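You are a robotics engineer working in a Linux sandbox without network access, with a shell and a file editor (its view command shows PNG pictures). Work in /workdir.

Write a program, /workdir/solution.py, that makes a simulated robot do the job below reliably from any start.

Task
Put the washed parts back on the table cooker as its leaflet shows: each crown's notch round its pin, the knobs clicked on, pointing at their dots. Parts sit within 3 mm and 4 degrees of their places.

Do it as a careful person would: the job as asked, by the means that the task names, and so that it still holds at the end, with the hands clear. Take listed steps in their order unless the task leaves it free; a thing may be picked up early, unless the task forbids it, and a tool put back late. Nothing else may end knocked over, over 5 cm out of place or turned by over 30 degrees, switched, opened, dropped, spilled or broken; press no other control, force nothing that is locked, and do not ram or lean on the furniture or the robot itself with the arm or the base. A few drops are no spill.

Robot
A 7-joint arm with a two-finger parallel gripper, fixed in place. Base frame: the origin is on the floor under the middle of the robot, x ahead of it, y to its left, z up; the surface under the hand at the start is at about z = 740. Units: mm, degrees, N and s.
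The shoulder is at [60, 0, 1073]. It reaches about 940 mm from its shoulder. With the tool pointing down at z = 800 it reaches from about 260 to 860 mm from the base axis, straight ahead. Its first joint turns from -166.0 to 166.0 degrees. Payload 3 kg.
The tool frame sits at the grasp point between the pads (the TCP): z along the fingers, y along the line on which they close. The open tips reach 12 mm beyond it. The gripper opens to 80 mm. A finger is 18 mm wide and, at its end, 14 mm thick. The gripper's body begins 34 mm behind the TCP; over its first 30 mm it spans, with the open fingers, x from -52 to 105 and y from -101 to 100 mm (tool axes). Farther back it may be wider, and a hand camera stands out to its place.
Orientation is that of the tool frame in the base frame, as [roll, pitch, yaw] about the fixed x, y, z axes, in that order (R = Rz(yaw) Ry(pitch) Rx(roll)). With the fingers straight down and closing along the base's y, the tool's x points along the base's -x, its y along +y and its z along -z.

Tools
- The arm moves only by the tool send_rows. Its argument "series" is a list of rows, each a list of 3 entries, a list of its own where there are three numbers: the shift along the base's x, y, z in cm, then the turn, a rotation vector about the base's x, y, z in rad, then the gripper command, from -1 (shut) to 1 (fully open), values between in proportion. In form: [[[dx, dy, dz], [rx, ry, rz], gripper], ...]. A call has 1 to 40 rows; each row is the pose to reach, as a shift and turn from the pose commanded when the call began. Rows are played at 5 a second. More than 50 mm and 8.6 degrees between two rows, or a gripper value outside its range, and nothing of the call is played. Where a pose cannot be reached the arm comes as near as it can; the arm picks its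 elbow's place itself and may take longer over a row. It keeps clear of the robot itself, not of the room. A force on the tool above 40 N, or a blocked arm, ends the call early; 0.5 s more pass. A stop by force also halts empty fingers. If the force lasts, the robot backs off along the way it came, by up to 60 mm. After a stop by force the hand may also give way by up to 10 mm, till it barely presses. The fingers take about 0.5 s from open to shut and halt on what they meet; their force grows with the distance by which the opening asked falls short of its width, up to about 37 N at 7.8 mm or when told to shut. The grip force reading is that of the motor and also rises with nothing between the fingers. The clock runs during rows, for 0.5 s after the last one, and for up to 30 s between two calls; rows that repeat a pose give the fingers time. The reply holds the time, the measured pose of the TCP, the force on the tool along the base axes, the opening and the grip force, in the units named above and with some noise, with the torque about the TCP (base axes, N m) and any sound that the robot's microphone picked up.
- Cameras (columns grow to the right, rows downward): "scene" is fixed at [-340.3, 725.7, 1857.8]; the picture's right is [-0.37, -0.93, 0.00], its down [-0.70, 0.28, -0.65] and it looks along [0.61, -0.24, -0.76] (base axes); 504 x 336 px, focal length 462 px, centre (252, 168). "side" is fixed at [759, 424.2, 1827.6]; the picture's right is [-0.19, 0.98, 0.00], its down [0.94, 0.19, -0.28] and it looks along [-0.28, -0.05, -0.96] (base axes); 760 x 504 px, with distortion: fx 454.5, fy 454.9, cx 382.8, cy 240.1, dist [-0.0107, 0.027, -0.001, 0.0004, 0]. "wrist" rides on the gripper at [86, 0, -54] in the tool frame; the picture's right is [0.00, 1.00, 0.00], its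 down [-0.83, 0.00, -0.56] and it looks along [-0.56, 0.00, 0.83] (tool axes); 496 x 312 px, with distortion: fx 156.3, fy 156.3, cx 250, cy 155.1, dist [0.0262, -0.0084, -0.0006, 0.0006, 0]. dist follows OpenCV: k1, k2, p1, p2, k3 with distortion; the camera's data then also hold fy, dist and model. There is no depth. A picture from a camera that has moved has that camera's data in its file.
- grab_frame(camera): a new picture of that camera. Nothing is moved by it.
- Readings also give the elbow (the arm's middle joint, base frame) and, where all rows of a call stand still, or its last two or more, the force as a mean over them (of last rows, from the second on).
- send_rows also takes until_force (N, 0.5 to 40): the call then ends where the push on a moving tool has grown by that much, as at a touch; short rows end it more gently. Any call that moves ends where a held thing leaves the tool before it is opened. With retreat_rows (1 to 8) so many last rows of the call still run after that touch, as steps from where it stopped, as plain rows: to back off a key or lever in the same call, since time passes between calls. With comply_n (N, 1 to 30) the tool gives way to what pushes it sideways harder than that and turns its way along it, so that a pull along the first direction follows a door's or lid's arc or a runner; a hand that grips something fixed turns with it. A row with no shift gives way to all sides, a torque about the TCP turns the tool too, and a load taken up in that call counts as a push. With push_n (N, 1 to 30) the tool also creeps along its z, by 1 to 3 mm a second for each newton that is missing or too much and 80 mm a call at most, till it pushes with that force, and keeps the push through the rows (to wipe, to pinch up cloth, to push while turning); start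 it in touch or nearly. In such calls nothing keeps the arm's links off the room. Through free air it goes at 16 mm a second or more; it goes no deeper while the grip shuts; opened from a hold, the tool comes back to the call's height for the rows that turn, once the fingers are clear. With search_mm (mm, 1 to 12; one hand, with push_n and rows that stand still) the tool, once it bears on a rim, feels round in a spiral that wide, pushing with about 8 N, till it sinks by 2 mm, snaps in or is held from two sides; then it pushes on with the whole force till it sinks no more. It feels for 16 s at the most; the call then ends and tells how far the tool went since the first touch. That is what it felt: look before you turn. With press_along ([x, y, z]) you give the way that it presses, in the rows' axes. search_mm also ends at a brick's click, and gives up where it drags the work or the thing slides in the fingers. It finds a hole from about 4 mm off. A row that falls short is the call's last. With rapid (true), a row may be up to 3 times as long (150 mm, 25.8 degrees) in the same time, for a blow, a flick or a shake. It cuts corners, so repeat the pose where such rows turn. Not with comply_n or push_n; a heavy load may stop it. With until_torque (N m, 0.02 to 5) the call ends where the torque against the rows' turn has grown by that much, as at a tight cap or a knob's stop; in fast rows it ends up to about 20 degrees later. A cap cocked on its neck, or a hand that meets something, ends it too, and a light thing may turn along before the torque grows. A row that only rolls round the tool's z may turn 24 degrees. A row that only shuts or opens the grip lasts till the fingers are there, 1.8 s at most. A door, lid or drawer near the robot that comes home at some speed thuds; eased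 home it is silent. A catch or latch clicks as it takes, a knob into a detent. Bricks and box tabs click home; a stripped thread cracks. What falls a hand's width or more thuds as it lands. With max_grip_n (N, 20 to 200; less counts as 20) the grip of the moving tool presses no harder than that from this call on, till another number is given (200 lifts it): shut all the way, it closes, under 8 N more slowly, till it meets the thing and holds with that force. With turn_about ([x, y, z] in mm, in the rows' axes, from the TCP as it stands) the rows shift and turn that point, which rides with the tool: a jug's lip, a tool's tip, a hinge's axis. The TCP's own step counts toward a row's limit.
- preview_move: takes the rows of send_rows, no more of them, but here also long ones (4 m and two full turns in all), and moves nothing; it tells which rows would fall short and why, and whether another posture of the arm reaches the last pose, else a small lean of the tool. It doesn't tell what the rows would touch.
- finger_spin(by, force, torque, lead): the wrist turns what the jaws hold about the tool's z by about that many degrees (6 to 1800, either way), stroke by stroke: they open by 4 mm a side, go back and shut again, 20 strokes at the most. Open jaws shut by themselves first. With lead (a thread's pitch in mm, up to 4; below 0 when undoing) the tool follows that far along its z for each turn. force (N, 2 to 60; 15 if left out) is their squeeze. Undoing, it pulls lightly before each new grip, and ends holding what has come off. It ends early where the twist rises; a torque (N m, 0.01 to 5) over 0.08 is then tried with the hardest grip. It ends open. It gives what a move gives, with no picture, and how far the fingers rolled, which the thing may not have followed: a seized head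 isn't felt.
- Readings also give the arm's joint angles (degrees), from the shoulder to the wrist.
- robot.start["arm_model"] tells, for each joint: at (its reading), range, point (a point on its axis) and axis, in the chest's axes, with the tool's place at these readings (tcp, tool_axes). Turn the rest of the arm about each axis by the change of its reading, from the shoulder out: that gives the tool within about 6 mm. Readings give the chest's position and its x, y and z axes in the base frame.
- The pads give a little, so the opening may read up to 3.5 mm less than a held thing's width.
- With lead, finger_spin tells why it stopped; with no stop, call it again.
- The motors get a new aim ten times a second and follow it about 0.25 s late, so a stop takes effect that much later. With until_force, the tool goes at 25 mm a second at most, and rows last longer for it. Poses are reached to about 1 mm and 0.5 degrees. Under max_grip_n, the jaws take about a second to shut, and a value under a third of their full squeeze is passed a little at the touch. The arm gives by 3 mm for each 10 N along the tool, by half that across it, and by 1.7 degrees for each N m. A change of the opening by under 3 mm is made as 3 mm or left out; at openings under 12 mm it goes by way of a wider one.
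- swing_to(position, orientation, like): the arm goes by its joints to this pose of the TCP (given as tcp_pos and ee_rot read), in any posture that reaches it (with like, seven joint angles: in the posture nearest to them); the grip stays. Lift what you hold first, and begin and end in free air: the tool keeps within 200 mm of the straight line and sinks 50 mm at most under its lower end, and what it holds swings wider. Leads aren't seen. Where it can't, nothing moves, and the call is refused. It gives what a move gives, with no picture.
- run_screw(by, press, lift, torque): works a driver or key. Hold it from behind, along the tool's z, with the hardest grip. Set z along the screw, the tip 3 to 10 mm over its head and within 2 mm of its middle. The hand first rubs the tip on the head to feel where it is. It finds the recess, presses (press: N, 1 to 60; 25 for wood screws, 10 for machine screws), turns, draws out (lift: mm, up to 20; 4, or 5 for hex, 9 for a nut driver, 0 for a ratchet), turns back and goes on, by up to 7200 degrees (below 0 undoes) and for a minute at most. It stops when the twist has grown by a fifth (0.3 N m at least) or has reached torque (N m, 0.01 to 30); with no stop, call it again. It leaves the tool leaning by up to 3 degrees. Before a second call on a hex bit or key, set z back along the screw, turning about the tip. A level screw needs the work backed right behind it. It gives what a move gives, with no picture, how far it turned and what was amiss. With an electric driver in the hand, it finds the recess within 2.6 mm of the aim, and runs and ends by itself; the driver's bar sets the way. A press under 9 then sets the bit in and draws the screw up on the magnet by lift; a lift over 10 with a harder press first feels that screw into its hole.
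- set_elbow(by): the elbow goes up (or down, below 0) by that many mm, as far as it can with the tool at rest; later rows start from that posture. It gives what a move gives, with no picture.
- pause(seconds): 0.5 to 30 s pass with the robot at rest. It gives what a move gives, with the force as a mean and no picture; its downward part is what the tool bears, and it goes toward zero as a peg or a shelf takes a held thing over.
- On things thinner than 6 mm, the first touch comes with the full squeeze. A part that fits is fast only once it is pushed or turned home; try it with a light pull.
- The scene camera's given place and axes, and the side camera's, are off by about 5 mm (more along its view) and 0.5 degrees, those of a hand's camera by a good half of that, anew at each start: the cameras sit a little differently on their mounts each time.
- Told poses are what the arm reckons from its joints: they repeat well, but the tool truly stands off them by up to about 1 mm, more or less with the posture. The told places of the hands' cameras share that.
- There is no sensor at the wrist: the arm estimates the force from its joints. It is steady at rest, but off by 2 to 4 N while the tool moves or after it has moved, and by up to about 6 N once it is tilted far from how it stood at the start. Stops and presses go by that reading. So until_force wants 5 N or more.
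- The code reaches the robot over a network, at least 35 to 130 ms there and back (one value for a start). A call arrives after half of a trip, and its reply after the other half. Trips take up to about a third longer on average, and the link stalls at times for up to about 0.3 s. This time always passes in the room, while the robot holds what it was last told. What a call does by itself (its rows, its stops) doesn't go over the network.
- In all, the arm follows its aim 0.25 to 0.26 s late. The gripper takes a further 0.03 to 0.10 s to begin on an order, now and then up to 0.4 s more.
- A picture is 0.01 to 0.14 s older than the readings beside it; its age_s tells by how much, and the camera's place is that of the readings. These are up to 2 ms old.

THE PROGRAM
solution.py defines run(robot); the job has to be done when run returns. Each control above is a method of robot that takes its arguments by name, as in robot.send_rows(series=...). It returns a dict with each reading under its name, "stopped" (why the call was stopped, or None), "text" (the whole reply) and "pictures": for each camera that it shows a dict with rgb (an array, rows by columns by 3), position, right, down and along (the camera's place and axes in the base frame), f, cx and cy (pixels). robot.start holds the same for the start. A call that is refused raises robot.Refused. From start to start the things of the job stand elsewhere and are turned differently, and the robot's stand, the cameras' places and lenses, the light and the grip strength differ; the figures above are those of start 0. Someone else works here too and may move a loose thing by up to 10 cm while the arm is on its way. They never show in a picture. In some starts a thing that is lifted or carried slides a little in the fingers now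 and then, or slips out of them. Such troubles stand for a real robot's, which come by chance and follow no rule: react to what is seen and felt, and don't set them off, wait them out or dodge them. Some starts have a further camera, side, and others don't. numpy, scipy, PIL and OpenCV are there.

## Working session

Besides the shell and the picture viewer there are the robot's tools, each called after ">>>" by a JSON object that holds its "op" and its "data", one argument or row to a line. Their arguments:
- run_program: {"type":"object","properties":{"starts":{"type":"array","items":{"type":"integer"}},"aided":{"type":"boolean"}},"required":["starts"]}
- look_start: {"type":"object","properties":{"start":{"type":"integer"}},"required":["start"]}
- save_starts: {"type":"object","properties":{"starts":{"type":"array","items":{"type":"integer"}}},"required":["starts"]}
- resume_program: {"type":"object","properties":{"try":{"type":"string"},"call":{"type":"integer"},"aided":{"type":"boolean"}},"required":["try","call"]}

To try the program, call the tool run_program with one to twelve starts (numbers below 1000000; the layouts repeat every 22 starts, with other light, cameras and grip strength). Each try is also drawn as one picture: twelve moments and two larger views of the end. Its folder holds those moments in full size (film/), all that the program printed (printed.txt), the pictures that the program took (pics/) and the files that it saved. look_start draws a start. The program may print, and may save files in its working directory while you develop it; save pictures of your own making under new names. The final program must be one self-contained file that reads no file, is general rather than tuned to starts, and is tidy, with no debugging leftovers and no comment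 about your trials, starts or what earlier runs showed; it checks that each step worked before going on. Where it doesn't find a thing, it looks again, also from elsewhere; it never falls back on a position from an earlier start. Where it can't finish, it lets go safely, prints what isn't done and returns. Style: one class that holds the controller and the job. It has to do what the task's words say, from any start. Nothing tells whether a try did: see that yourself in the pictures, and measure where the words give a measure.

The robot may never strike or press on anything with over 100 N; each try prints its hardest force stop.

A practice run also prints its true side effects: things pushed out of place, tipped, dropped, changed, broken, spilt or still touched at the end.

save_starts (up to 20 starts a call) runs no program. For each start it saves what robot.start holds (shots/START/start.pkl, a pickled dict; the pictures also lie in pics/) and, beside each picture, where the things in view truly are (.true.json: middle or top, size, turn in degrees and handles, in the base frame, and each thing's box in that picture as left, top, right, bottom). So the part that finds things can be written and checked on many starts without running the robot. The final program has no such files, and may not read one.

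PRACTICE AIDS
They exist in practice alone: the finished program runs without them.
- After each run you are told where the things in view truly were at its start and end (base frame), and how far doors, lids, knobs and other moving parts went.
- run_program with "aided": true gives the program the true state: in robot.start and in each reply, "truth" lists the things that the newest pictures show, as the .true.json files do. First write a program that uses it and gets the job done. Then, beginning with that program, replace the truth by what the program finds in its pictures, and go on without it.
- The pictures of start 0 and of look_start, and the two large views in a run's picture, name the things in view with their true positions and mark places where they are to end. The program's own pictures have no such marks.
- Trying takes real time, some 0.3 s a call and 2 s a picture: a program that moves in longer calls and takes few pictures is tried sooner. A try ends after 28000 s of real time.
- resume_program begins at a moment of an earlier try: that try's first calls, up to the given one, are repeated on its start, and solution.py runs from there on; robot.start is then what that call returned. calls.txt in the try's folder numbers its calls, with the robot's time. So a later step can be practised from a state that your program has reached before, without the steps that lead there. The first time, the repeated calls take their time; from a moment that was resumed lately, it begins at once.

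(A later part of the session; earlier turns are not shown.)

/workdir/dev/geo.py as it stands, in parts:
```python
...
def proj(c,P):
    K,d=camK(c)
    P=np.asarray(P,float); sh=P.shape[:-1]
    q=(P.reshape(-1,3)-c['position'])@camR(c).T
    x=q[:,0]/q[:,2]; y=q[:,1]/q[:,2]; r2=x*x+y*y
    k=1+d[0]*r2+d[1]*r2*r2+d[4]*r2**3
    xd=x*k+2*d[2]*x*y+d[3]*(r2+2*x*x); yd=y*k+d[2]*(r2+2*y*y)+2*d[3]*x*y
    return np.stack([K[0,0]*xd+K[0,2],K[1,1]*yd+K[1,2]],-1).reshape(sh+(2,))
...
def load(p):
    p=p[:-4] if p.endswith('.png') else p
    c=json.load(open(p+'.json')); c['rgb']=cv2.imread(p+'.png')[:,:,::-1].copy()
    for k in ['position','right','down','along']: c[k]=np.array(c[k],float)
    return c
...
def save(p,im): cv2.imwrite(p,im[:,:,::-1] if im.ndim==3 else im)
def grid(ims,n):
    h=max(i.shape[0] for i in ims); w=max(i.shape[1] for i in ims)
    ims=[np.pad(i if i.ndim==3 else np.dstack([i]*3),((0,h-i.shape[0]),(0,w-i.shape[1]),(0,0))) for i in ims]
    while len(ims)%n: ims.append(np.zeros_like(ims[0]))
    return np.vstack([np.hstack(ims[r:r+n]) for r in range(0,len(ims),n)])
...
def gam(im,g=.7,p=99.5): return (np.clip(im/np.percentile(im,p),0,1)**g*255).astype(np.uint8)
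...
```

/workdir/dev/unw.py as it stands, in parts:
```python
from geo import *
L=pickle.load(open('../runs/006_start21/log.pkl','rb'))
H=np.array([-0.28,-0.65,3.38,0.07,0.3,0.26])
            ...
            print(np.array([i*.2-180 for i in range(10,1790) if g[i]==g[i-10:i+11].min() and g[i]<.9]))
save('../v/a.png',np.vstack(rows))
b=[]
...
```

View /workdir/v/a.png

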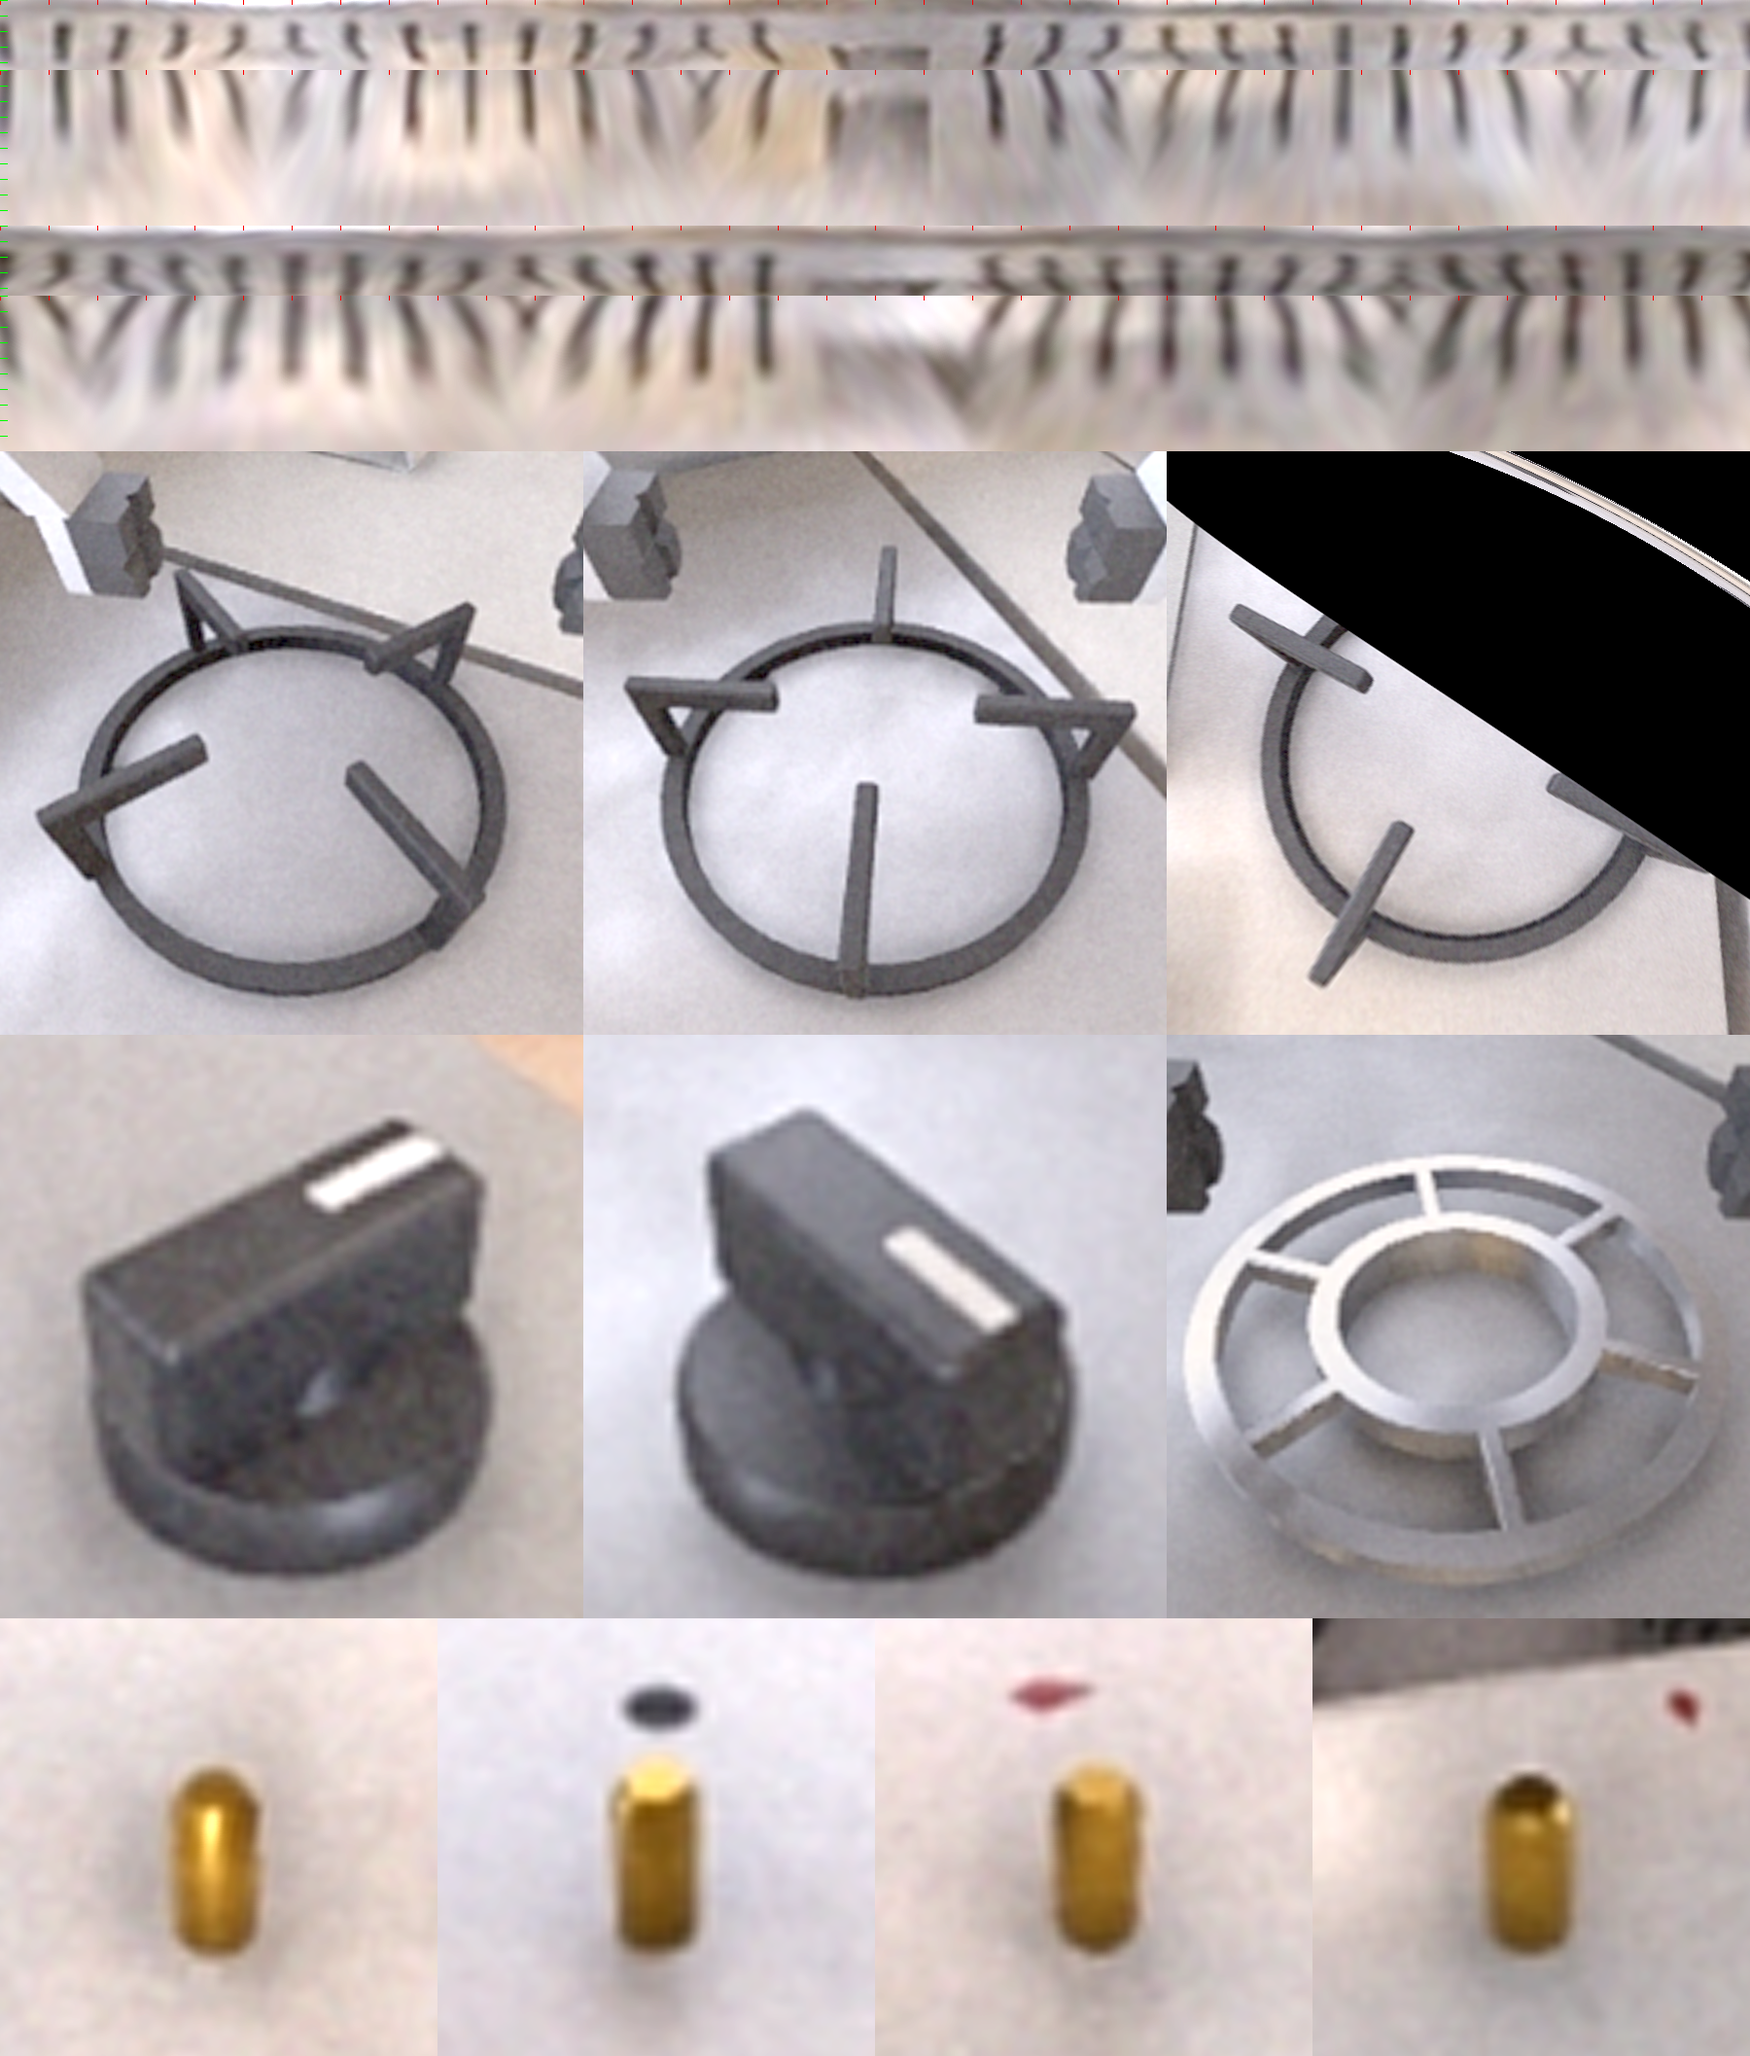

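```bash
cd /workdir/dev; cat > core.py <<'EOF'
from types import SimpleNamespace

import cv2
import numpy as np
from scipy.ndimage import maximum_filter
from scipy.spatial.transform import Rotation

# ---------------------------------------------------------------- poses (4 x 4, mm and degrees)


def frame(x=0.0, y=0.0, z=0.0, yaw=0.0, pitch=0.0, roll=0.0):
    pose = np.eye(4)
    pose[:3, :3] = Rotation.from_euler("xyz", [roll, pitch, yaw], degrees=True).as_matrix()
    pose[:3, 3] = x, y, z
    return pose


def twist(step):
    """The pose given by a shift and a rotation vector."""
    pose = np.eye(4)
    pose[:3, :3] = cv2.Rodrigues(np.radians(step[3:6]))[0]
    pose[:3, 3] = step[:3]
    return pose


def untwist(pose):
    return np.r_[pose[:3, 3], Rotation.from_matrix(pose[:3, :3]).as_rotvec(degrees=True)]


inverse = np.linalg.inv


def carry(pose, points):
    return points @ pose[:3, :3].T + pose[:3, 3]


def unit(vectors):
    return vectors / (np.linalg.norm(vectors, axis=-1, keepdims=True) + 1e-9)


def wrap(angle, period=360.0):
    return (angle + period / 2) % period - period / 2


def yaw_of(pose):
    return np.degrees(np.arctan2(pose[1, 0] - pose[0, 1], pose[0, 0] + pose[1, 1]))


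def tilt_of(pose):
    return np.degrees(np.arccos(np.clip(pose[2, 2], -1, 1)))


# ---------------------------------------------------------------- shapes: solids and their edges

OUTLINE, PAINT, CREASE, SLIT = range(4)
"""Edge kinds: a dark thing's outline, paint that is dark on the left, any step, a dark line."""


def tube(inner, outer, low, high, x=0.0, y=0.0):
    return SimpleNamespace(round=True, at=frame(x, y), inner=inner, outer=outer, low=low, high=high)


def block(xs, ys, zs, yaw=0.0):
    return SimpleNamespace(round=False, at=frame(yaw=yaw), box=np.array([xs, ys, zs], float).T)


def circle(kind, radius, z, x=0.0, y=0.0, spacing=2.0):
    """Rows of point, direction and kind along a level circle."""
    angle = np.linspace(0, 2 * np.pi, max(12, int(2 * np.pi * radius / spacing)), endpoint=False)
    cos, sin, one = np.cos(angle), np.sin(angle), np.ones_like(angle)
    return np.c_[x + radius * cos, y + radius * sin, z * one, -sin, cos, 0 * one, kind * one]


def path(kind, *corners, at=np.eye(4), spacing=2.0):
    """Rows of point, direction and kind along straight stretches from corner to corner."""
    corners, rows = carry(at, np.array(corners, float)), []
    for a, b in zip(corners, corners[1:]):
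        count = max(1, int(np.linalg.norm(b - a) / spacing))
        rows += [np.r_[a + (b - a) * (k + 0.5) / count, unit(b - a), kind] for k in range(count)]
    return np.array(rows)


def outlines(solids, spacing=2.0):
    edges = []
    for s in solids:
        if s.round:
            edges += [circle(OUTLINE, r, z, *s.at[:2, 3], spacing)
                      for r in (s.inner, s.outer) if r for z in (s.low, s.high)]
            continue
        (x0, y0, z0), (x1, y1, z1) = s.box
        round_trip = [(x0, y0), (x1, y0), (x1, y1), (x0, y1), (x0, y0)]
        edges += [path(OUTLINE, *[(*c, z) for c in round_trip], at=s.at, spacing=spacing) for z in (z0, z1)]
        edges += [path(OUTLINE, (*c, z0), (*c, z1), at=s.at, spacing=spacing) for c in round_trip[1:]]
    return edges


def blocked(solids, eye, points, reach=1.0, margin=0.0):
    """Which rays from the eye meet a solid within `reach` times the way to their point."""
    hit = np.zeros(len(points), bool)
    for s in solids:
        origin = (eye - s.at[:3, 3]) @ s.at[:3, :3]
        way = (points - eye) @ s.at[:3, :3]
        way[np.abs(way) < 1e-9] = 1e-9
        if s.round:
            ends = (np.array([[s.low - margin], [s.high + margin]]) - origin[2]) / way[:, 2]
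            near, far = np.maximum(ends.min(0), 0), np.minimum(ends.max(0), reach)
            closest = np.clip(-(way[:, :2] @ origin[:2]) / (way[:, :2] ** 2).sum(1), near, far)
            r = np.linalg.norm(origin[:2] + np.array([closest, near, far])[..., None] * way[:, :2], axis=2)
            hit |= (near < far) & (r[0] < s.outer + margin) & (r[1:].max(0) > s.inner - margin)
        else:
            ends = (s.box + [[-margin], [margin]] - origin)[:, None] / way
            hit |= np.maximum(ends.min(0).max(1), 0) < np.minimum(ends.max(0).min(1), reach)
    return hit


# ---------------------------------------------------------------- pictures


def make_view(picture):
    """A picture with its lens, its told pose and its brightness gradient."""
    rgb = np.asarray(picture["rgb"], np.float32)
    grey = cv2.GaussianBlur(rgb.mean(2), (0, 0), 0.6)
    level = cv2.GaussianBlur(grey, (0, 0), 8) + 30
    slope = np.dstack([cv2.Scharr(grey, cv2.CV_32F, *d) / (32 * level) for d in ((1, 0), (0, 1))])
    told = np.eye(4)
    told[:3, :3] = Rotation.from_matrix(np.array([picture[k] for k in ("right", "down", "along")]).T).as_matrix()
    told[:3, 3] = picture["position"]
    return SimpleNamespace(
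        rgb=rgb, grey=grey, slope=slope, told=told, camera=told, tool=None, gap=0.0,
        grain=max(0.012, 2.5 * np.percentile(np.linalg.norm(slope, axis=2), 30)),
        focal=np.array([picture["f"], picture.get("fy", picture["f"])]),
        centre=np.array([picture["cx"], picture["cy"]]), dist=picture.get("dist", np.zeros(5)))


def project(view, points):
    """Pixels of points given in the camera's frame; what is behind it lands far outside."""
    flat = np.clip(points[..., :2] / np.maximum(points[..., 2:], 1e-3), -2.5, 2.5)
    x, y = flat[..., 0], flat[..., 1]
    k1, k2, p1, p2, k3 = view.dist
    r2 = x * x + y * y
    bulge = 1 + r2 * (k1 + r2 * (k2 + r2 * k3))
    bent = np.stack([x * bulge + 2 * p1 * x * y + p2 * (r2 + 2 * x * x),
                     y * bulge + 2 * p2 * x * y + p1 * (r2 + 2 * y * y)], -1)
    return bent * view.focal + view.centre


def inside(view, pixels, border=3):
    return np.all((pixels > border) & (pixels < np.array(view.grey.shape[::-1]) - 1 - border), -1)


def sample(image, pixels):
    return cv2.remap(image, pixels.astype(np.float32), None, cv2.INTER_LINEAR)


def visible_edges(shape, view, seen_as, screens=()):
    """The shape's edge points that show in a view, with the picture's normal from dark to light.

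    `seen_as` is the shape's pose in the camera's frame, `screens` are (solids, such a pose).
    """
    eye = inverse(seen_as)[:3, 3]
    points, ways, kinds = shape.edges[:, :3], shape.edges[:, 3:6], shape.edges[:, 6]
    left = np.cross(ways, unit(points - eye))
    keep = (np.linalg.norm(left, axis=1) > 0.3) & inside(view, project(view, carry(seen_as, points)))
    points, ways, kinds, left = points[keep], ways[keep], kinds[keep], unit(left[keep])
    on_left = blocked(shape.solids, eye, points + 0.15 * left, 9.0)
    on_right = blocked(shape.solids, eye, points - 0.15 * left, 9.0)
    keep = np.where(kinds == OUTLINE, on_left != on_right, ~blocked(shape.solids, eye, points, 1.0, -0.3))
    for solids, pose in screens:
        back = inverse(pose)
        keep &= ~blocked(solids, back[:3, 3], carry(back @ seen_as, points), 1.0, 0.7)
    side = np.where((kinds == OUTLINE) & on_right, -1.0, 1.0)[keep]
    points, ways = points[keep], ways[keep]
    pixels = project(view, carry(seen_as, points))
    along = unit(project(view, carry(seen_as, points + 0.1 * ways)) - pixels)
    return SimpleNamespace(points=points, kinds=kinds[keep], pixels=pixels,
                           normals=along[:, ::-1] * [-1, 1] * side[:, None])


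def edge_strength(view, edges, pixels):
    """How strongly each edge point shows at each of its candidate pixels, in units of the grain."""
    normals, kinds = edges.normals[:, None], edges.kinds[:, None]
    slope = sample(view.slope, pixels)
    across = slope[..., 0] * normals[..., 0] + slope[..., 1] * normals[..., 1]
    along = slope[..., 0] * normals[..., 1] - slope[..., 1] * normals[..., 0]
    strength = np.where(kinds == CREASE, np.abs(across), across)
    slits = edges.kinds == SLIT
    if slits.any():
        n = normals[slits]
        rise, fall = ((sample(view.slope, pixels[slits] + s * n) * s * n).sum(-1) for s in (1, -1))
        strength[slits] = (rise + fall) / 2 - np.abs(rise - fall) / 4
    return strength / view.grain, np.abs(along) / view.grain


def edge_support(view, edges, pixels):
    """From 0 to 1: how far the picture bears out each edge point at each of its candidate pixels."""
    strength, askew = edge_strength(view, edges, pixels)
    clear = np.maximum(strength - askew, 0)
    return clear ** 2 / (clear ** 2 + 1.5)


def edge_offsets(view, edges, reach):
    """Per edge point, the way in pixels along its normal to the picture's edge, and a weight."""
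    steps = np.arange(-reach - 0.5, reach + 0.6, 0.5)
    strength, askew = edge_strength(view, edges, edges.pixels[:, None] + steps[:, None] * edges.normals[:, None])
    middle = strength[:, 1:-1]
    peak = (middle >= strength[:, :-2]) & (middle > strength[:, 2:])
    clear = np.maximum(middle - askew[:, 1:-1], 0) * peak
    best = np.argmax(np.sqrt(clear) * np.exp(-0.7 * (steps[1:-1] / reach) ** 2), axis=1)
    rows = np.arange(len(best))
    near = np.clip(best[:, None] + [-1, 1, 3], 0, len(steps) - 1)
    before, at, after = strength[rows[:, None], near].T
    shift = np.clip(0.5 * (before - after) / np.minimum(before - 2 * at + after, -1e-6), -0.5, 0.5)
    clear = clear[rows, best]
    return steps[best + 1] + shift, clear ** 2 / (clear ** 2 + 1.5)


def align(sightings, poses_for, spread, reaches=(4, 2.5, 1.5, 1.5)):
    """Finds the unknowns that lay the shapes' edges on those in the pictures.

    `sightings` are (shape, view, screens); `poses_for(unknowns)` gives each shape's pose in its
    camera's frame; `spread` is how far each unknown may be from zero. Returns the unknowns and,
    per sighting, each visible edge point's agreement from 0 to 1.
    """
    spread = np.asarray(spread, float)
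    x = np.zeros(len(spread))

    def misses(unknowns, tracks):
        return np.concatenate([((project(view, carry(pose, e.points)) - e.pixels) * e.normals).sum(1) - offsets
                               for (view, e, offsets, _), pose in zip(tracks, poses_for(unknowns))])

    for reach in reaches:
        tracks = []
        for (shape, view, screens), pose in zip(sightings, poses_for(x)):
            edges = visible_edges(shape, view, pose, screens)
            found = edge_offsets(view, edges, reach) if len(edges.points) else (np.zeros(0), np.zeros(0))
            tracks.append((view, edges, *found))
        trust = np.concatenate([t[3] for t in tracks])
        miss = misses(x, tracks)
        rate = np.array([(misses(x + 0.01 * d, tracks) - miss) / 0.01 for d in np.eye(len(x))]).T
        step = np.zeros(len(x))
        for width in reach * np.array([0.8, 0.6, 0.45, 0.3, 0.3]):
            weighted = rate.T * trust / (1 + ((miss + rate @ step) / width) ** 2) ** 2
            step = -np.linalg.solve(weighted @ rate + np.diag(spread ** -2), weighted @ miss + x / spread ** 2)
        x = x + step
    agreement = trust * np.exp(-((miss + rate @ step) / 0.9) ** 2)
    return x, np.split(agreement, np.cumsum([len(t[3]) for t in tracks])[:-1])
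EOF
cat > dims.py <<'EOF'
import sys,time
from core import *
import geo,pickle
np.set_printoptions(suppress=True,precision=2,linewidth=160)
MOUNT=np.eye(4);MOUNT[:3,:3]=np.array([[0,1,0],[-.8269,0,-.5624],[-.5624,0,.8269]]).T;MOUNT[:3,3]=86.4,0,-54.6
def hand(gap):
    h=gap/2;s=[block((-32,32),(-104,104),(-100,-34))]
    for k in(1,-1):
        s+=[block((-9,9),sorted((k*(h-1),k*(h+15))),(-6,12)),block((-10,10),sorted((k*(h+4),k*(h+22))),(-22,-6)),block((-11,11),sorted((k*(h+2),k*(h+28))),(-36,-22))]
    return s
def S(solids,edges): return SimpleNamespace(solids=solids,edges=np.vstack(edges))
def crown(R,first,step,n,d):
    sol=[tube(5.7,R-4,18,23.5),tube(7.5,R-5.5,23,25),tube(5.7,R,7,d['zs']),tube(5.7,R-10,0,7)]
    e=[circle(PAINT,d['rh'],d['zh'],spacing=1.5),circle(CREASE,d['rc'],25,spacing=1.5),circle(CREASE,R-d['dr'],d['zt']),circle(CREASE,R+d['drb'],d['zb'])]
    for k in range(n):
        a=180+(k-(n-1)/2)*d['step']
        e.append(path(SLIT,(R+d['ds'],0,d['z0']),(R+d['ds'],0,d['zs']),at=frame(yaw=a-90),spacing=1.5))
        e.append(path(SLIT,(R,0,d['zs']+d['dz1']),(R-3,0,d['zs']+d['dz2']),at=frame(yaw=a-90),spacing=1.5))
    return S(sol,e)
def cap(d):
    sol=[tube(0,d['r'],d['z0'],d['z1']),tube(0,d['r2'],5,10)];return S(sol,outlines(sol))
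def knob(d):
    sol=[tube(0,d['r'],d['z0'],d['z1']),tube(0,d['r2'],3,d['z2']),block((-d['w'],d['w']),(-d['l'],d['l2']),(5,d['h']))]
    return S(sol,outlines(sol,1.5)+[path(PAINT,(-d['pw'],d['p0'],24),(-d['pw'],d['p1'],24),(d['pw'],d['p1'],24),(d['pw'],d['p0'],24),(-d['pw'],d['p0'],24),spacing=1)])
def support(d):
    sol=[tube(d['ri'],d['ro'],0,d['h'])]
    for a in d['a0']+np.arange(4)*90: sol+=[block((d['tip'],d['lo']),(-d['w'],d['w']),(d['za'],d['top']),a),block((d['li'],d['lo']),(-d['w'],d['w']),(5,d['za']+1),a)]
    return S(sol,outlines(sol,3))
def ring(d):
    sol=[tube(d['r1'],d['r2'],0,12),tube(d['r3'],d['r4'],d['z'],12)]+[block((d['r2']-1,d['r3']+1),(-d['w'],d['w']),(d['z'],12),a) for a in range(0,360,60)]
    e=[circle(CREASE,d[r],12) for r in('r1','r2','r3','r4')]+[circle(CREASE,d[r],d['z']) for r in('r3','r4')]+[circle(CREASE,d[r],0) for r in('r1','r2')]
    e+=[path(CREASE,(30,k*d['w'],z),(43.5,k*d['w'],z),at=frame(yaw=a)) for a in range(0,360,60) for k in(1,-1) for z in(12,d['z'])]
    return S(sol,e)
def cooker(d):
    sol=[block((-200,200),(-146,90),(-60,0))];e=[]
    for x,rh,rb in((-d['wx'],d['rhL'],d['rbL']),(d['wx'],d['rhS'],d['rbS'])):
        sol+=[tube(rh,rb,0,d['zh'],x),tube(60.5,62.5,0,d['zr'],x)]
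        e+=[circle(PAINT,rh,d['zh'],x),circle(CREASE,rb,d['zb'],x),circle(CREASE,d['rr'],d['zr'],x,spacing=4)]
    for x in(-d['sx'],d['sx']):
        e+=[circle(PAINT,d['rd'],0,x,d['dy'],1)]
        for (cx,cy,w,h) in[(d['ax'],d['ay'],d['aw'],d['ah']),(d['bx'],d['by'],d['bw'],d['bh'])]:
            e+=[path(PAINT,(w,0,0),(0,h,0),(-w,0,0),(0,-h,0),(w,0,0),at=frame(x+cx,cy),spacing=1.3)]
        sp=[tube(0,d['rs'],0,d['hs'],x,d['sy'])];sol+=sp
        e+=[circle(PAINT,d['rs'],0,x,d['sy'],1)]
    return S(sol,e)
def views(run,H):
    V=[]
    for c in pickle.load(open(run+'/log.pkl','rb')):
        v=make_view(c);v.camera=v.told@twist(H);v.tool=v.told@inverse(MOUNT);v.gap=80;v.tag=c['tag'];V.append(v)
    return V
def overlay(shape,v,T,screens,size=450):
    e=visible_edges(shape,v,inverse(v.camera)@T,screens)
    if not len(e.points): return np.zeros((size,size,3),np.uint8)
    lo=e.pixels.min(0)-6;hi=e.pixels.max(0)+6;c=(lo+hi)/2;s=size/(hi-lo).max()
    M=np.array([[s,0,size/2-s*c[0]],[0,s,size/2-s*c[1]]])
    im=geo.gam(np.maximum(cv2.warpAffine(v.rgb,M,(size,size),flags=cv2.INTER_CUBIC),0),.8)
    off,w=edge_offsets(v,e,1.5);a=w*np.exp(-(off/.9)**2)
    for p,k in zip(e.pixels@M[:,:2].T+M[:,2],a): cv2.circle(im,tuple(np.round(p*4).astype(int)),5,(0,255,0) if k>.4 else(255,0,0),-1,cv2.LINE_AA,2)
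    return im
def scr(v): return [(hand(v.gap),inverse(v.camera)@v.tool)]
def fitdims(make,d,free,V,T,dof=(0,1,5)):
    def P(x,T):
        s=np.zeros(6);s[list(dof)]=x;return T@twist(s)
    for it in range(4):
        sh=make(d);x,ag=align([(sh,v,scr(v)) for v in V],lambda x:[inverse(v.camera)@P(x,T) for v in V],[10]*len(dof),(3,2,1.5) if it==0 else(1.5,));T=P(x,T)
        J=[];r=[];W=[];alts=[]
        for k in free:
            for eps in(1e-3,-1e-3):
                s2=make({**d,k:d[k]+eps})
                if len(s2.edges)==len(sh.edges):break
            alts.append((s2.edges[:,:3]-sh.edges[:,:3])/eps)
        for v in V:
            A=inverse(v.camera)@T;e=visible_edges(sh,v,A,scr(v))
            if not len(e.points):continue
            idx=np.argmin(((e.points[:,None]-sh.edges[None,:,:3])**2).sum(2),1)
            off,w=edge_offsets(v,e,2 if it<2 else 1.5)
            cols=[((project(v,carry(A,e.points+.01*a[idx]))-e.pixels)*e.normals).sum(1)/.01 for a in alts]
            cols+=[((project(v,carry(inverse(v.camera)@P(.01*u,T),e.points))-e.pixels)*e.normals).sum(1)/.01 for u in np.eye(len(dof))]
            J.append(np.array(cols).T);r.append(off);W.append(w)
        J=np.vstack(J);r=np.concatenate(r);W=np.concatenate(W);s=np.zeros(J.shape[1])
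        for wd in(1.5,1,.7,.6):
            w=W/(1+((r-J@s)/wd)**2)**2;s=np.linalg.solve((J.T*w)@J+np.eye(len(s))*1.0,(J.T*w)@r)
        for k,dk in zip(free,s): d[k]+=dk
        T=P(s[len(free):],T)
    print(T[:3,3],'yaw %.2f'%yaw_of(T),{k:round(float(d[k]),2) for k in free},'score',np.array([a.mean() for a in ag if len(a)]))
    return make(d),T
if __name__=='__main__':
    V=views('../runs/006_start21',np.array([-0.28,-0.65,3.38,0.07,0.3,0.26]));print([round(v.grain,3) for v in V[::6]])
    by=lambda *t:[v for v in V if v.tag in t];ims=[]
    cd=lambda st:dict(rh=5.7,zh=22,rc=7.5,dr=4.2,zt=23.7,drb=0,zb=7,step=st,ds=0,z0=13,zs=18,dz1=0,dz2=1.5)
    jobs=[(lambda d:crown(30,24,12,27,d),cd(12),['rh','zh','rc','dr','zt','zb','step','ds','dz1','dz2'],by('crownL'),frame(189.96,496.63,740.2,-24),(0,1,5)),
     (lambda d:crown(22,24,12,25,d),cd(13.1),['rh','zh','rc','dr','zt','zb','step','ds','dz1','dz2'],by('crownS'),frame(290.9,241.65,740.5,-17.5),(0,1,5)),
     (cap,dict(r=30,r2=28.2,z0=0,z1=8),['r','r2','z0','z1'],by('capL'),frame(330.6,155.85,740.2),(0,1)),
     (knob,dict(r=18,z0=0,z1=6,r2=17,z2=7.5,w=5.5,l=16.5,l2=16.5,h=23.7,pw=1.5,p0=4,p1=15.5),'r z0 z1 r2 z2 w l l2 h pw p0 p1'.split(),by('knob2'),frame(426.56,69.46,740.2,139),(0,1,5)),
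     (support,dict(ri=64.5,ro=71.5,h=8,a0=45,tip=30,lo=71.5,li=63,w=2.7,za=36,top=44),'ri ro h tip lo li w za top'.split(),by('sup'),frame(788.1,265,740.2,62),(0,1,5)),
     (ring,dict(r1=22.75,r2=28.25,r3=45,r4=50,z=7,w=1.5),'r1 r2 r3 r4 z w'.split(),by('ring'),frame(563.3,86,740.2,81),(0,1,5)),
     (cooker,dict(wx=100,rhL=20.1,rhS=13.2,rbL=32,rbS=25,zh=7,zb=8,rr=60.6,zr=7.3,sx=45,rd=2.7,dy=-92,ax=-26,ay=-118.3,aw=2.3,ah=3.7,bx=-17,by=-137.3,bw=1.6,bh=2.6,rs=3,hs=18,sy=-118),'wx rhL rhS rbL rbS zh zb rr zr sx rd dy ax ay aw ah bx by bw bh rs sy'.split(),by('cal','wellS','wellL','sp'),frame(445.27,382.55,802.25,-45),(0,1,2,5))]
    for make,d,free,VV,T,dof in jobs:
        sh,T=fitdims(make,d,free,VV,T,dof)
        ims+=[overlay(sh,v,T,scr(v)) for v in (VV[1:3] if make is not cooker else [VV[13],VV[4],VV[16],VV[22]])]
    geo.save('../v/a.png',geo.grid(ims,4))
EOF
time python3 dims.py
```

```text
[np.float32(0.014), np.float32(0.015), np.float32(0.018), np.float32(0.014), np.float32(0.014), np.float32(0.016), np.float32(0.016), np.float32(0.018), np.float32(0.019), np.float32(0.019)]
[190.02 496.48 740.2 ] yaw -26.85 {'rh': 5.68, 'zh': 21.21, 'rc': 7.75, 'dr': 3.54, 'zt': 23.39, 'zb': 8.41, 'step': 11.99, 'ds': 0.11, 'dz1': -0.94, 'dz2': 1.72} score [0.36 0.35 0.4  0.36]
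[290.45 241.69 740.5 ] yaw -21.18 {'rh': 5.09, 'zh': 21.7, 'rc': 7.52, 'dr': 3.08, 'zt': 23.83, 'zb': 6.18, 'step': 13.18, 'ds': -0.4, 'dz1': 0.67, 'dz2': 2.68} score [0.2  0.42 0.35 0.23]
[330.45 156.86 740.2 ] yaw 0.00 {'r': 30.31, 'r2': 27.1, 'z0': -0.76, 'z1': 7.21} score [0.49 0.87 0.21 0.21]
[426.47  69.38 740.2 ] yaw 143.38 {'r': 19.16, 'z0': 0.95, 'z1': 5.23, 'r2': 17.29, 'z2': 7.66, 'w': 5.32, 'l': 16.67, 'l2': 17.43, 'h': 23.05, 'pw': 1.62, 'p0': 3.17, 'p1': 15.13} score [0.43 0.5  0.45 0.61]
[787.32 266.17 740.2 ] yaw 61.42 {'ri': 64.92, 'ro': 71.91, 'h': 7.46, 'tip': 29.55, 'lo': 72.67, 'li': 64.96, 'w': 2.81, 'za': 35.02, 'top': 42.79} score [0.23 0.43 0.74 0.55 0.24 0.13]
[562.29  86.06 740.2 ] yaw 79.76 {'r1': 22.41, 'r2': 28.27, 'r3': 45.24, 'r4': 50.32, 'z': 5.66, 'w': 1.45} score [0.25 0.33 0.52 0.23]
[444.5  383.43 801.16] yaw -45.31 {'wx': 99.9, 'rhL': 20.24, 'rhS': 13.52, 'rbL': 32.19, 'rbS': 25.06, 'zh': 6.84, 'zb': 7.9, 'rr': 60.73, 'zr': 7.03, 'sx': 45.67, 'rd': 2.83, 'dy': -91.74, 'ax': -26.63, 'ay': -118.65, 'aw': 2.1, 'ah': 4.88, 'bx': -17.5, 'by': -137.5, 'bw': 1.55, 'bh': 3.64, 'rs': 3.08, 'sy': -117.93} score [0.5  0.46 0.58 0.37 0.21 0.17 0.45 0.46 0.34 0.23 0.12 0.12 0.25 0.46 0.38 0.13 0.28 0.49 0.23 0.43 0.15 0.04 0.41 0.25 0.02]
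real	0m5.567s
user	0m5.839s
sys	0m0.288s
```

View /workdir/v/a.png

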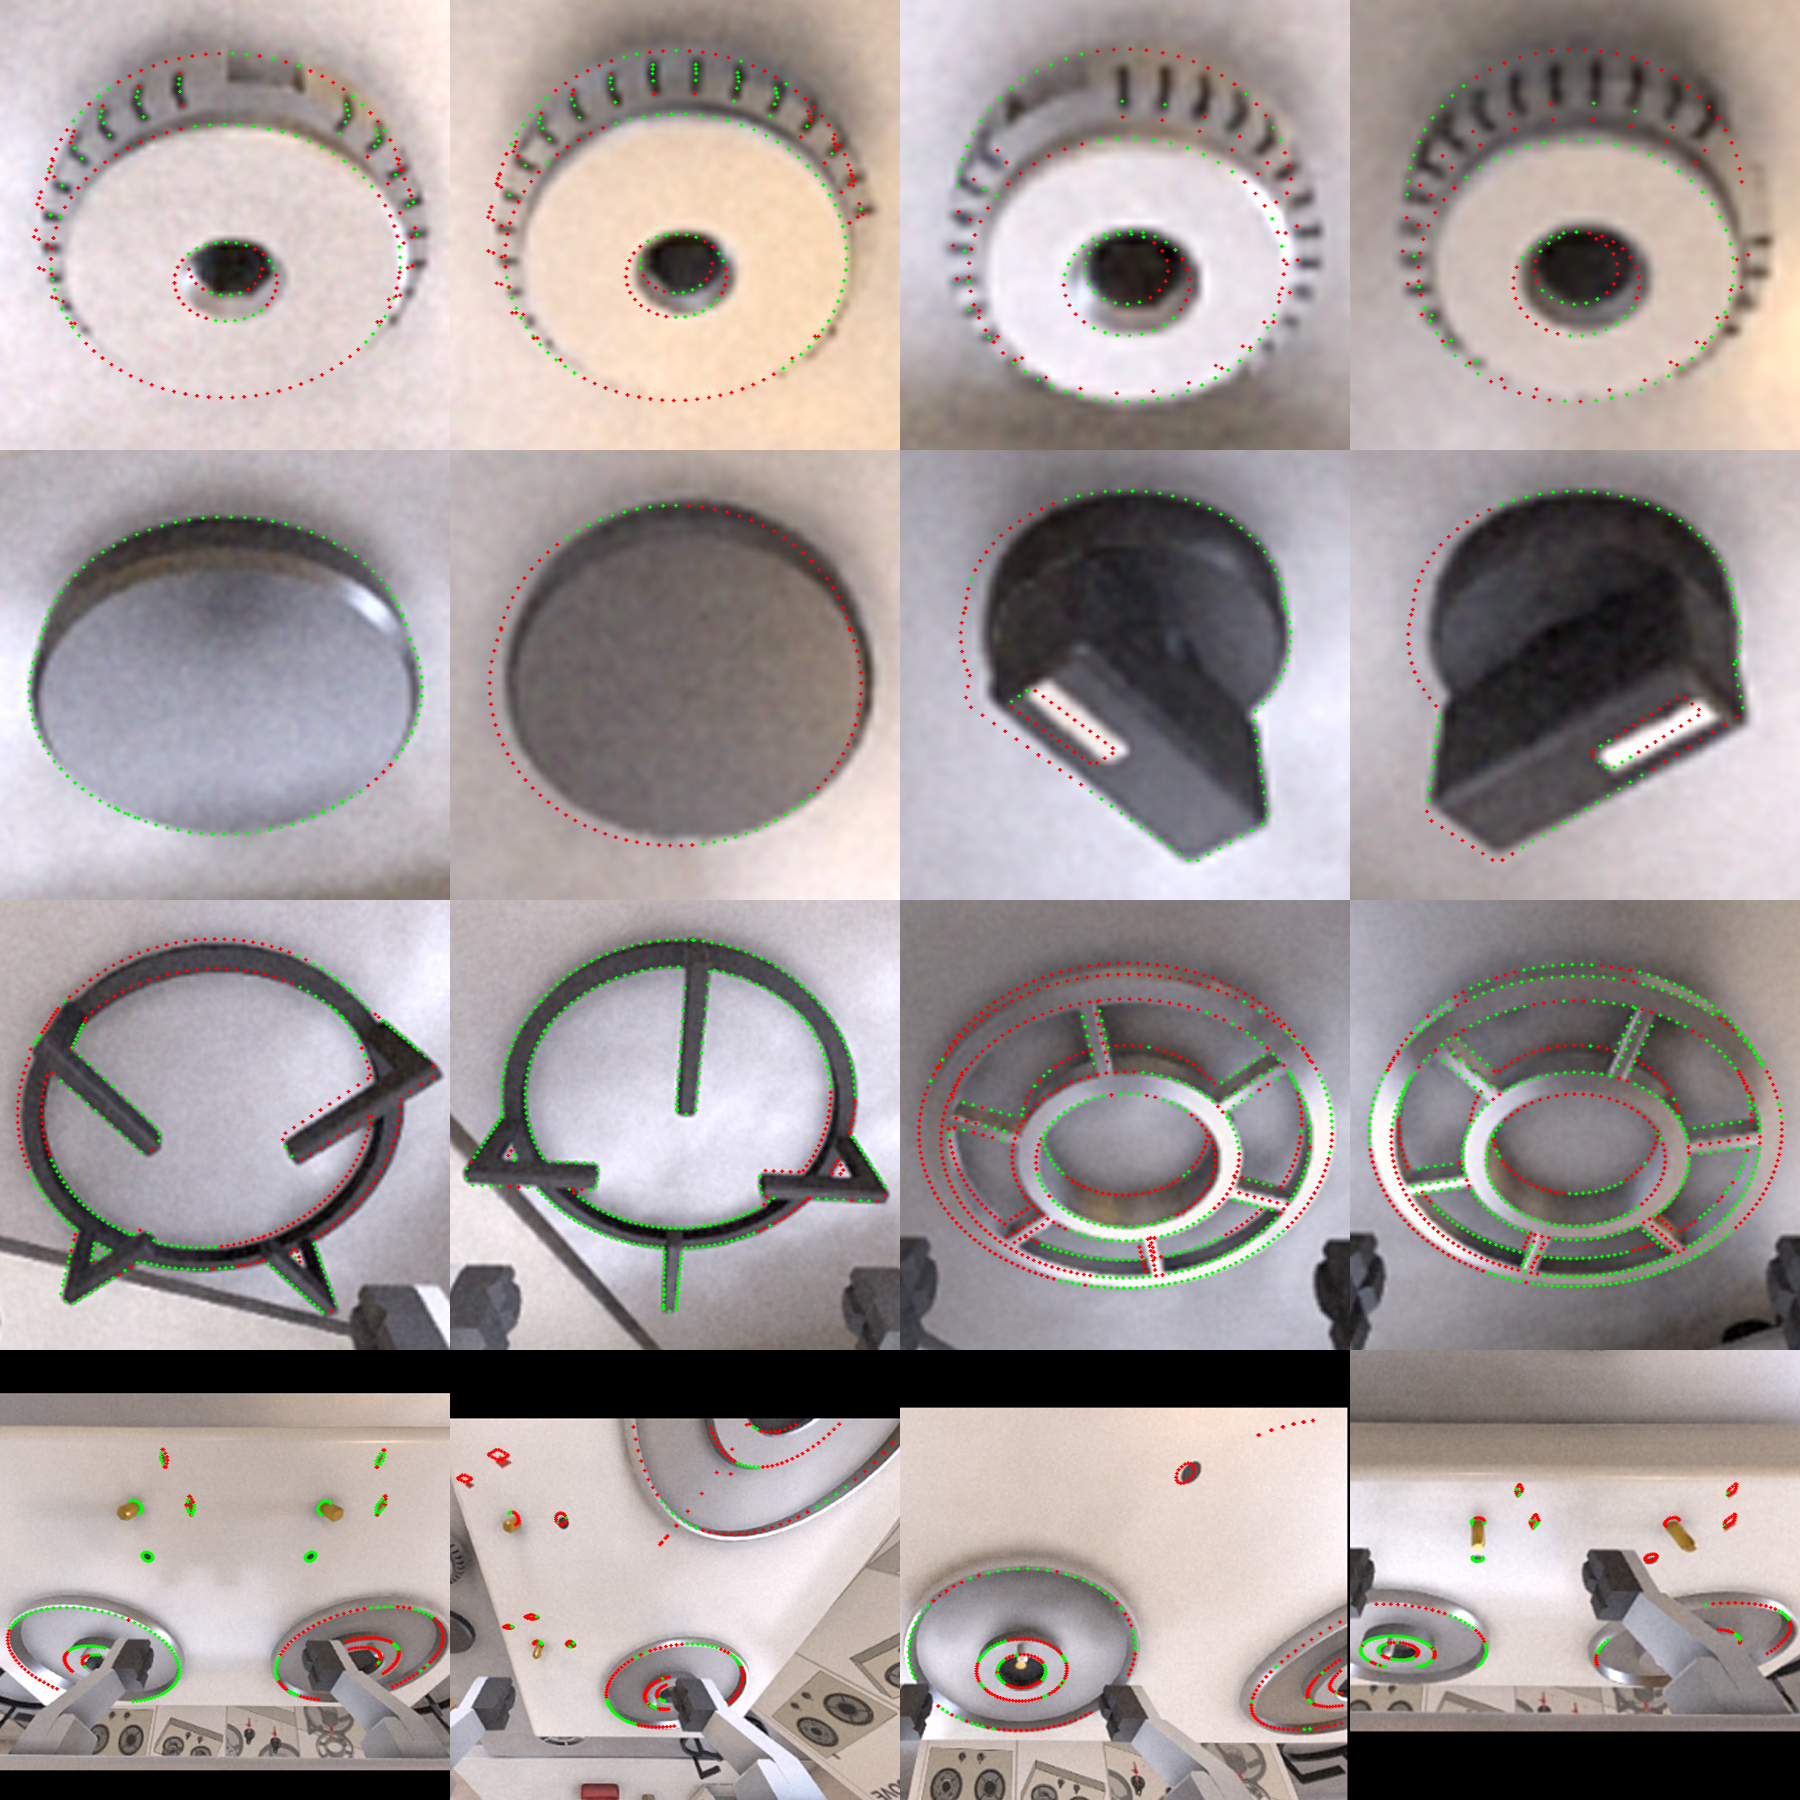

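```bash
cd /workdir/dev; sed -i 's/    r2 = x \* x + y \* y$/    r2 = np.minimum(x * x + y * y, 4.0)/' core.py; sed -i 's/\[-0.28,-0.65,3.38,0.07,0.3,0.26\]/[-0.28,-0.65,3.38,-0.07,-0.3,-0.26]/' dims.py; python3 dims.py
```

```text
[np.float32(0.014), np.float32(0.015), np.float32(0.018), np.float32(0.014), np.float32(0.014), np.float32(0.016), np.float32(0.016), np.float32(0.018), np.float32(0.019), np.float32(0.019)]
[189.98 496.5  740.2 ] yaw -23.45 {'rh': 6.01, 'zh': 21.29, 'rc': 7.68, 'dr': 4.37, 'zt': 23.13, 'zb': 6.75, 'step': 11.99, 'ds': -0.05, 'dz1': 0.54, 'dz2': 0.99} score [0.61 0.54 0.6  0.44]
[290.99 241.84 740.5 ] yaw -16.96 {'rh': 6.21, 'zh': 21.26, 'rc': 7.52, 'dr': 3.45, 'zt': 23.56, 'zb': 4.62, 'step': 13.15, 'ds': -0.39, 'dz1': 0.08, 'dz2': 1.44} score [0.52 0.54 0.55 0.44]
[330.37 155.78 740.2 ] yaw 0.00 {'r': 29.99, 'r2': 28.08, 'z0': -0.02, 'z1': 7.66} score [0.88 0.8  0.94 0.97]
[426.54  69.35 740.2 ] yaw 139.39 {'r': 17.86, 'z0': -0.25, 'z1': 5.56, 'r2': 16.93, 'z2': 7.33, 'w': 5.55, 'l': 16.38, 'l2': 16.4, 'h': 23.11, 'pw': 1.56, 'p0': 2.75, 'p1': 15.27} score [0.9  0.95 0.96 0.93]
[788.39 265.   740.2 ] yaw 61.41 {'ri': 65.17, 'ro': 71.88, 'h': 8.36, 'tip': 29.38, 'lo': 73.56, 'li': 65.91, 'w': 2.55, 'za': 35.29, 'top': 43.11} score [0.84 0.9  0.9  0.85 0.91 0.87]
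[563.25  86.09 740.2 ] yaw 81.34 {'r1': 22.9, 'r2': 28.15, 'r3': 44.94, 'r4': 50.08, 'z': 6.07, 'w': 1.75} score [0.56 0.62 0.66 0.64]
[445.28 382.6  802.36] yaw -45.05 {'wx': 99.99, 'rhL': 20.32, 'rhS': 13.39, 'rbL': 31.97, 'rbS': 24.91, 'zh': 6.87, 'zb': 7.74, 'rr': 60.7, 'zr': 6.97, 'sx': 45.04, 'rd': 2.81, 'dy': -91.98, 'ax': -26.0, 'ay': -118.67, 'aw': 2.06, 'ah': 5.66, 'bx': -16.95, 'by': -137.29, 'bw': 1.45, 'bh': 3.93, 'rs': 2.96, 'sy': -117.94} score [0.82 0.82 0.81 0.8  0.74 0.77 0.69 0.84 0.71 0.8  0.81 0.72 0.78 0.73 0.79 0.58 0.71 0.71 0.73 0.69 0.69 0.67 0.65 0.65 0.65]
```

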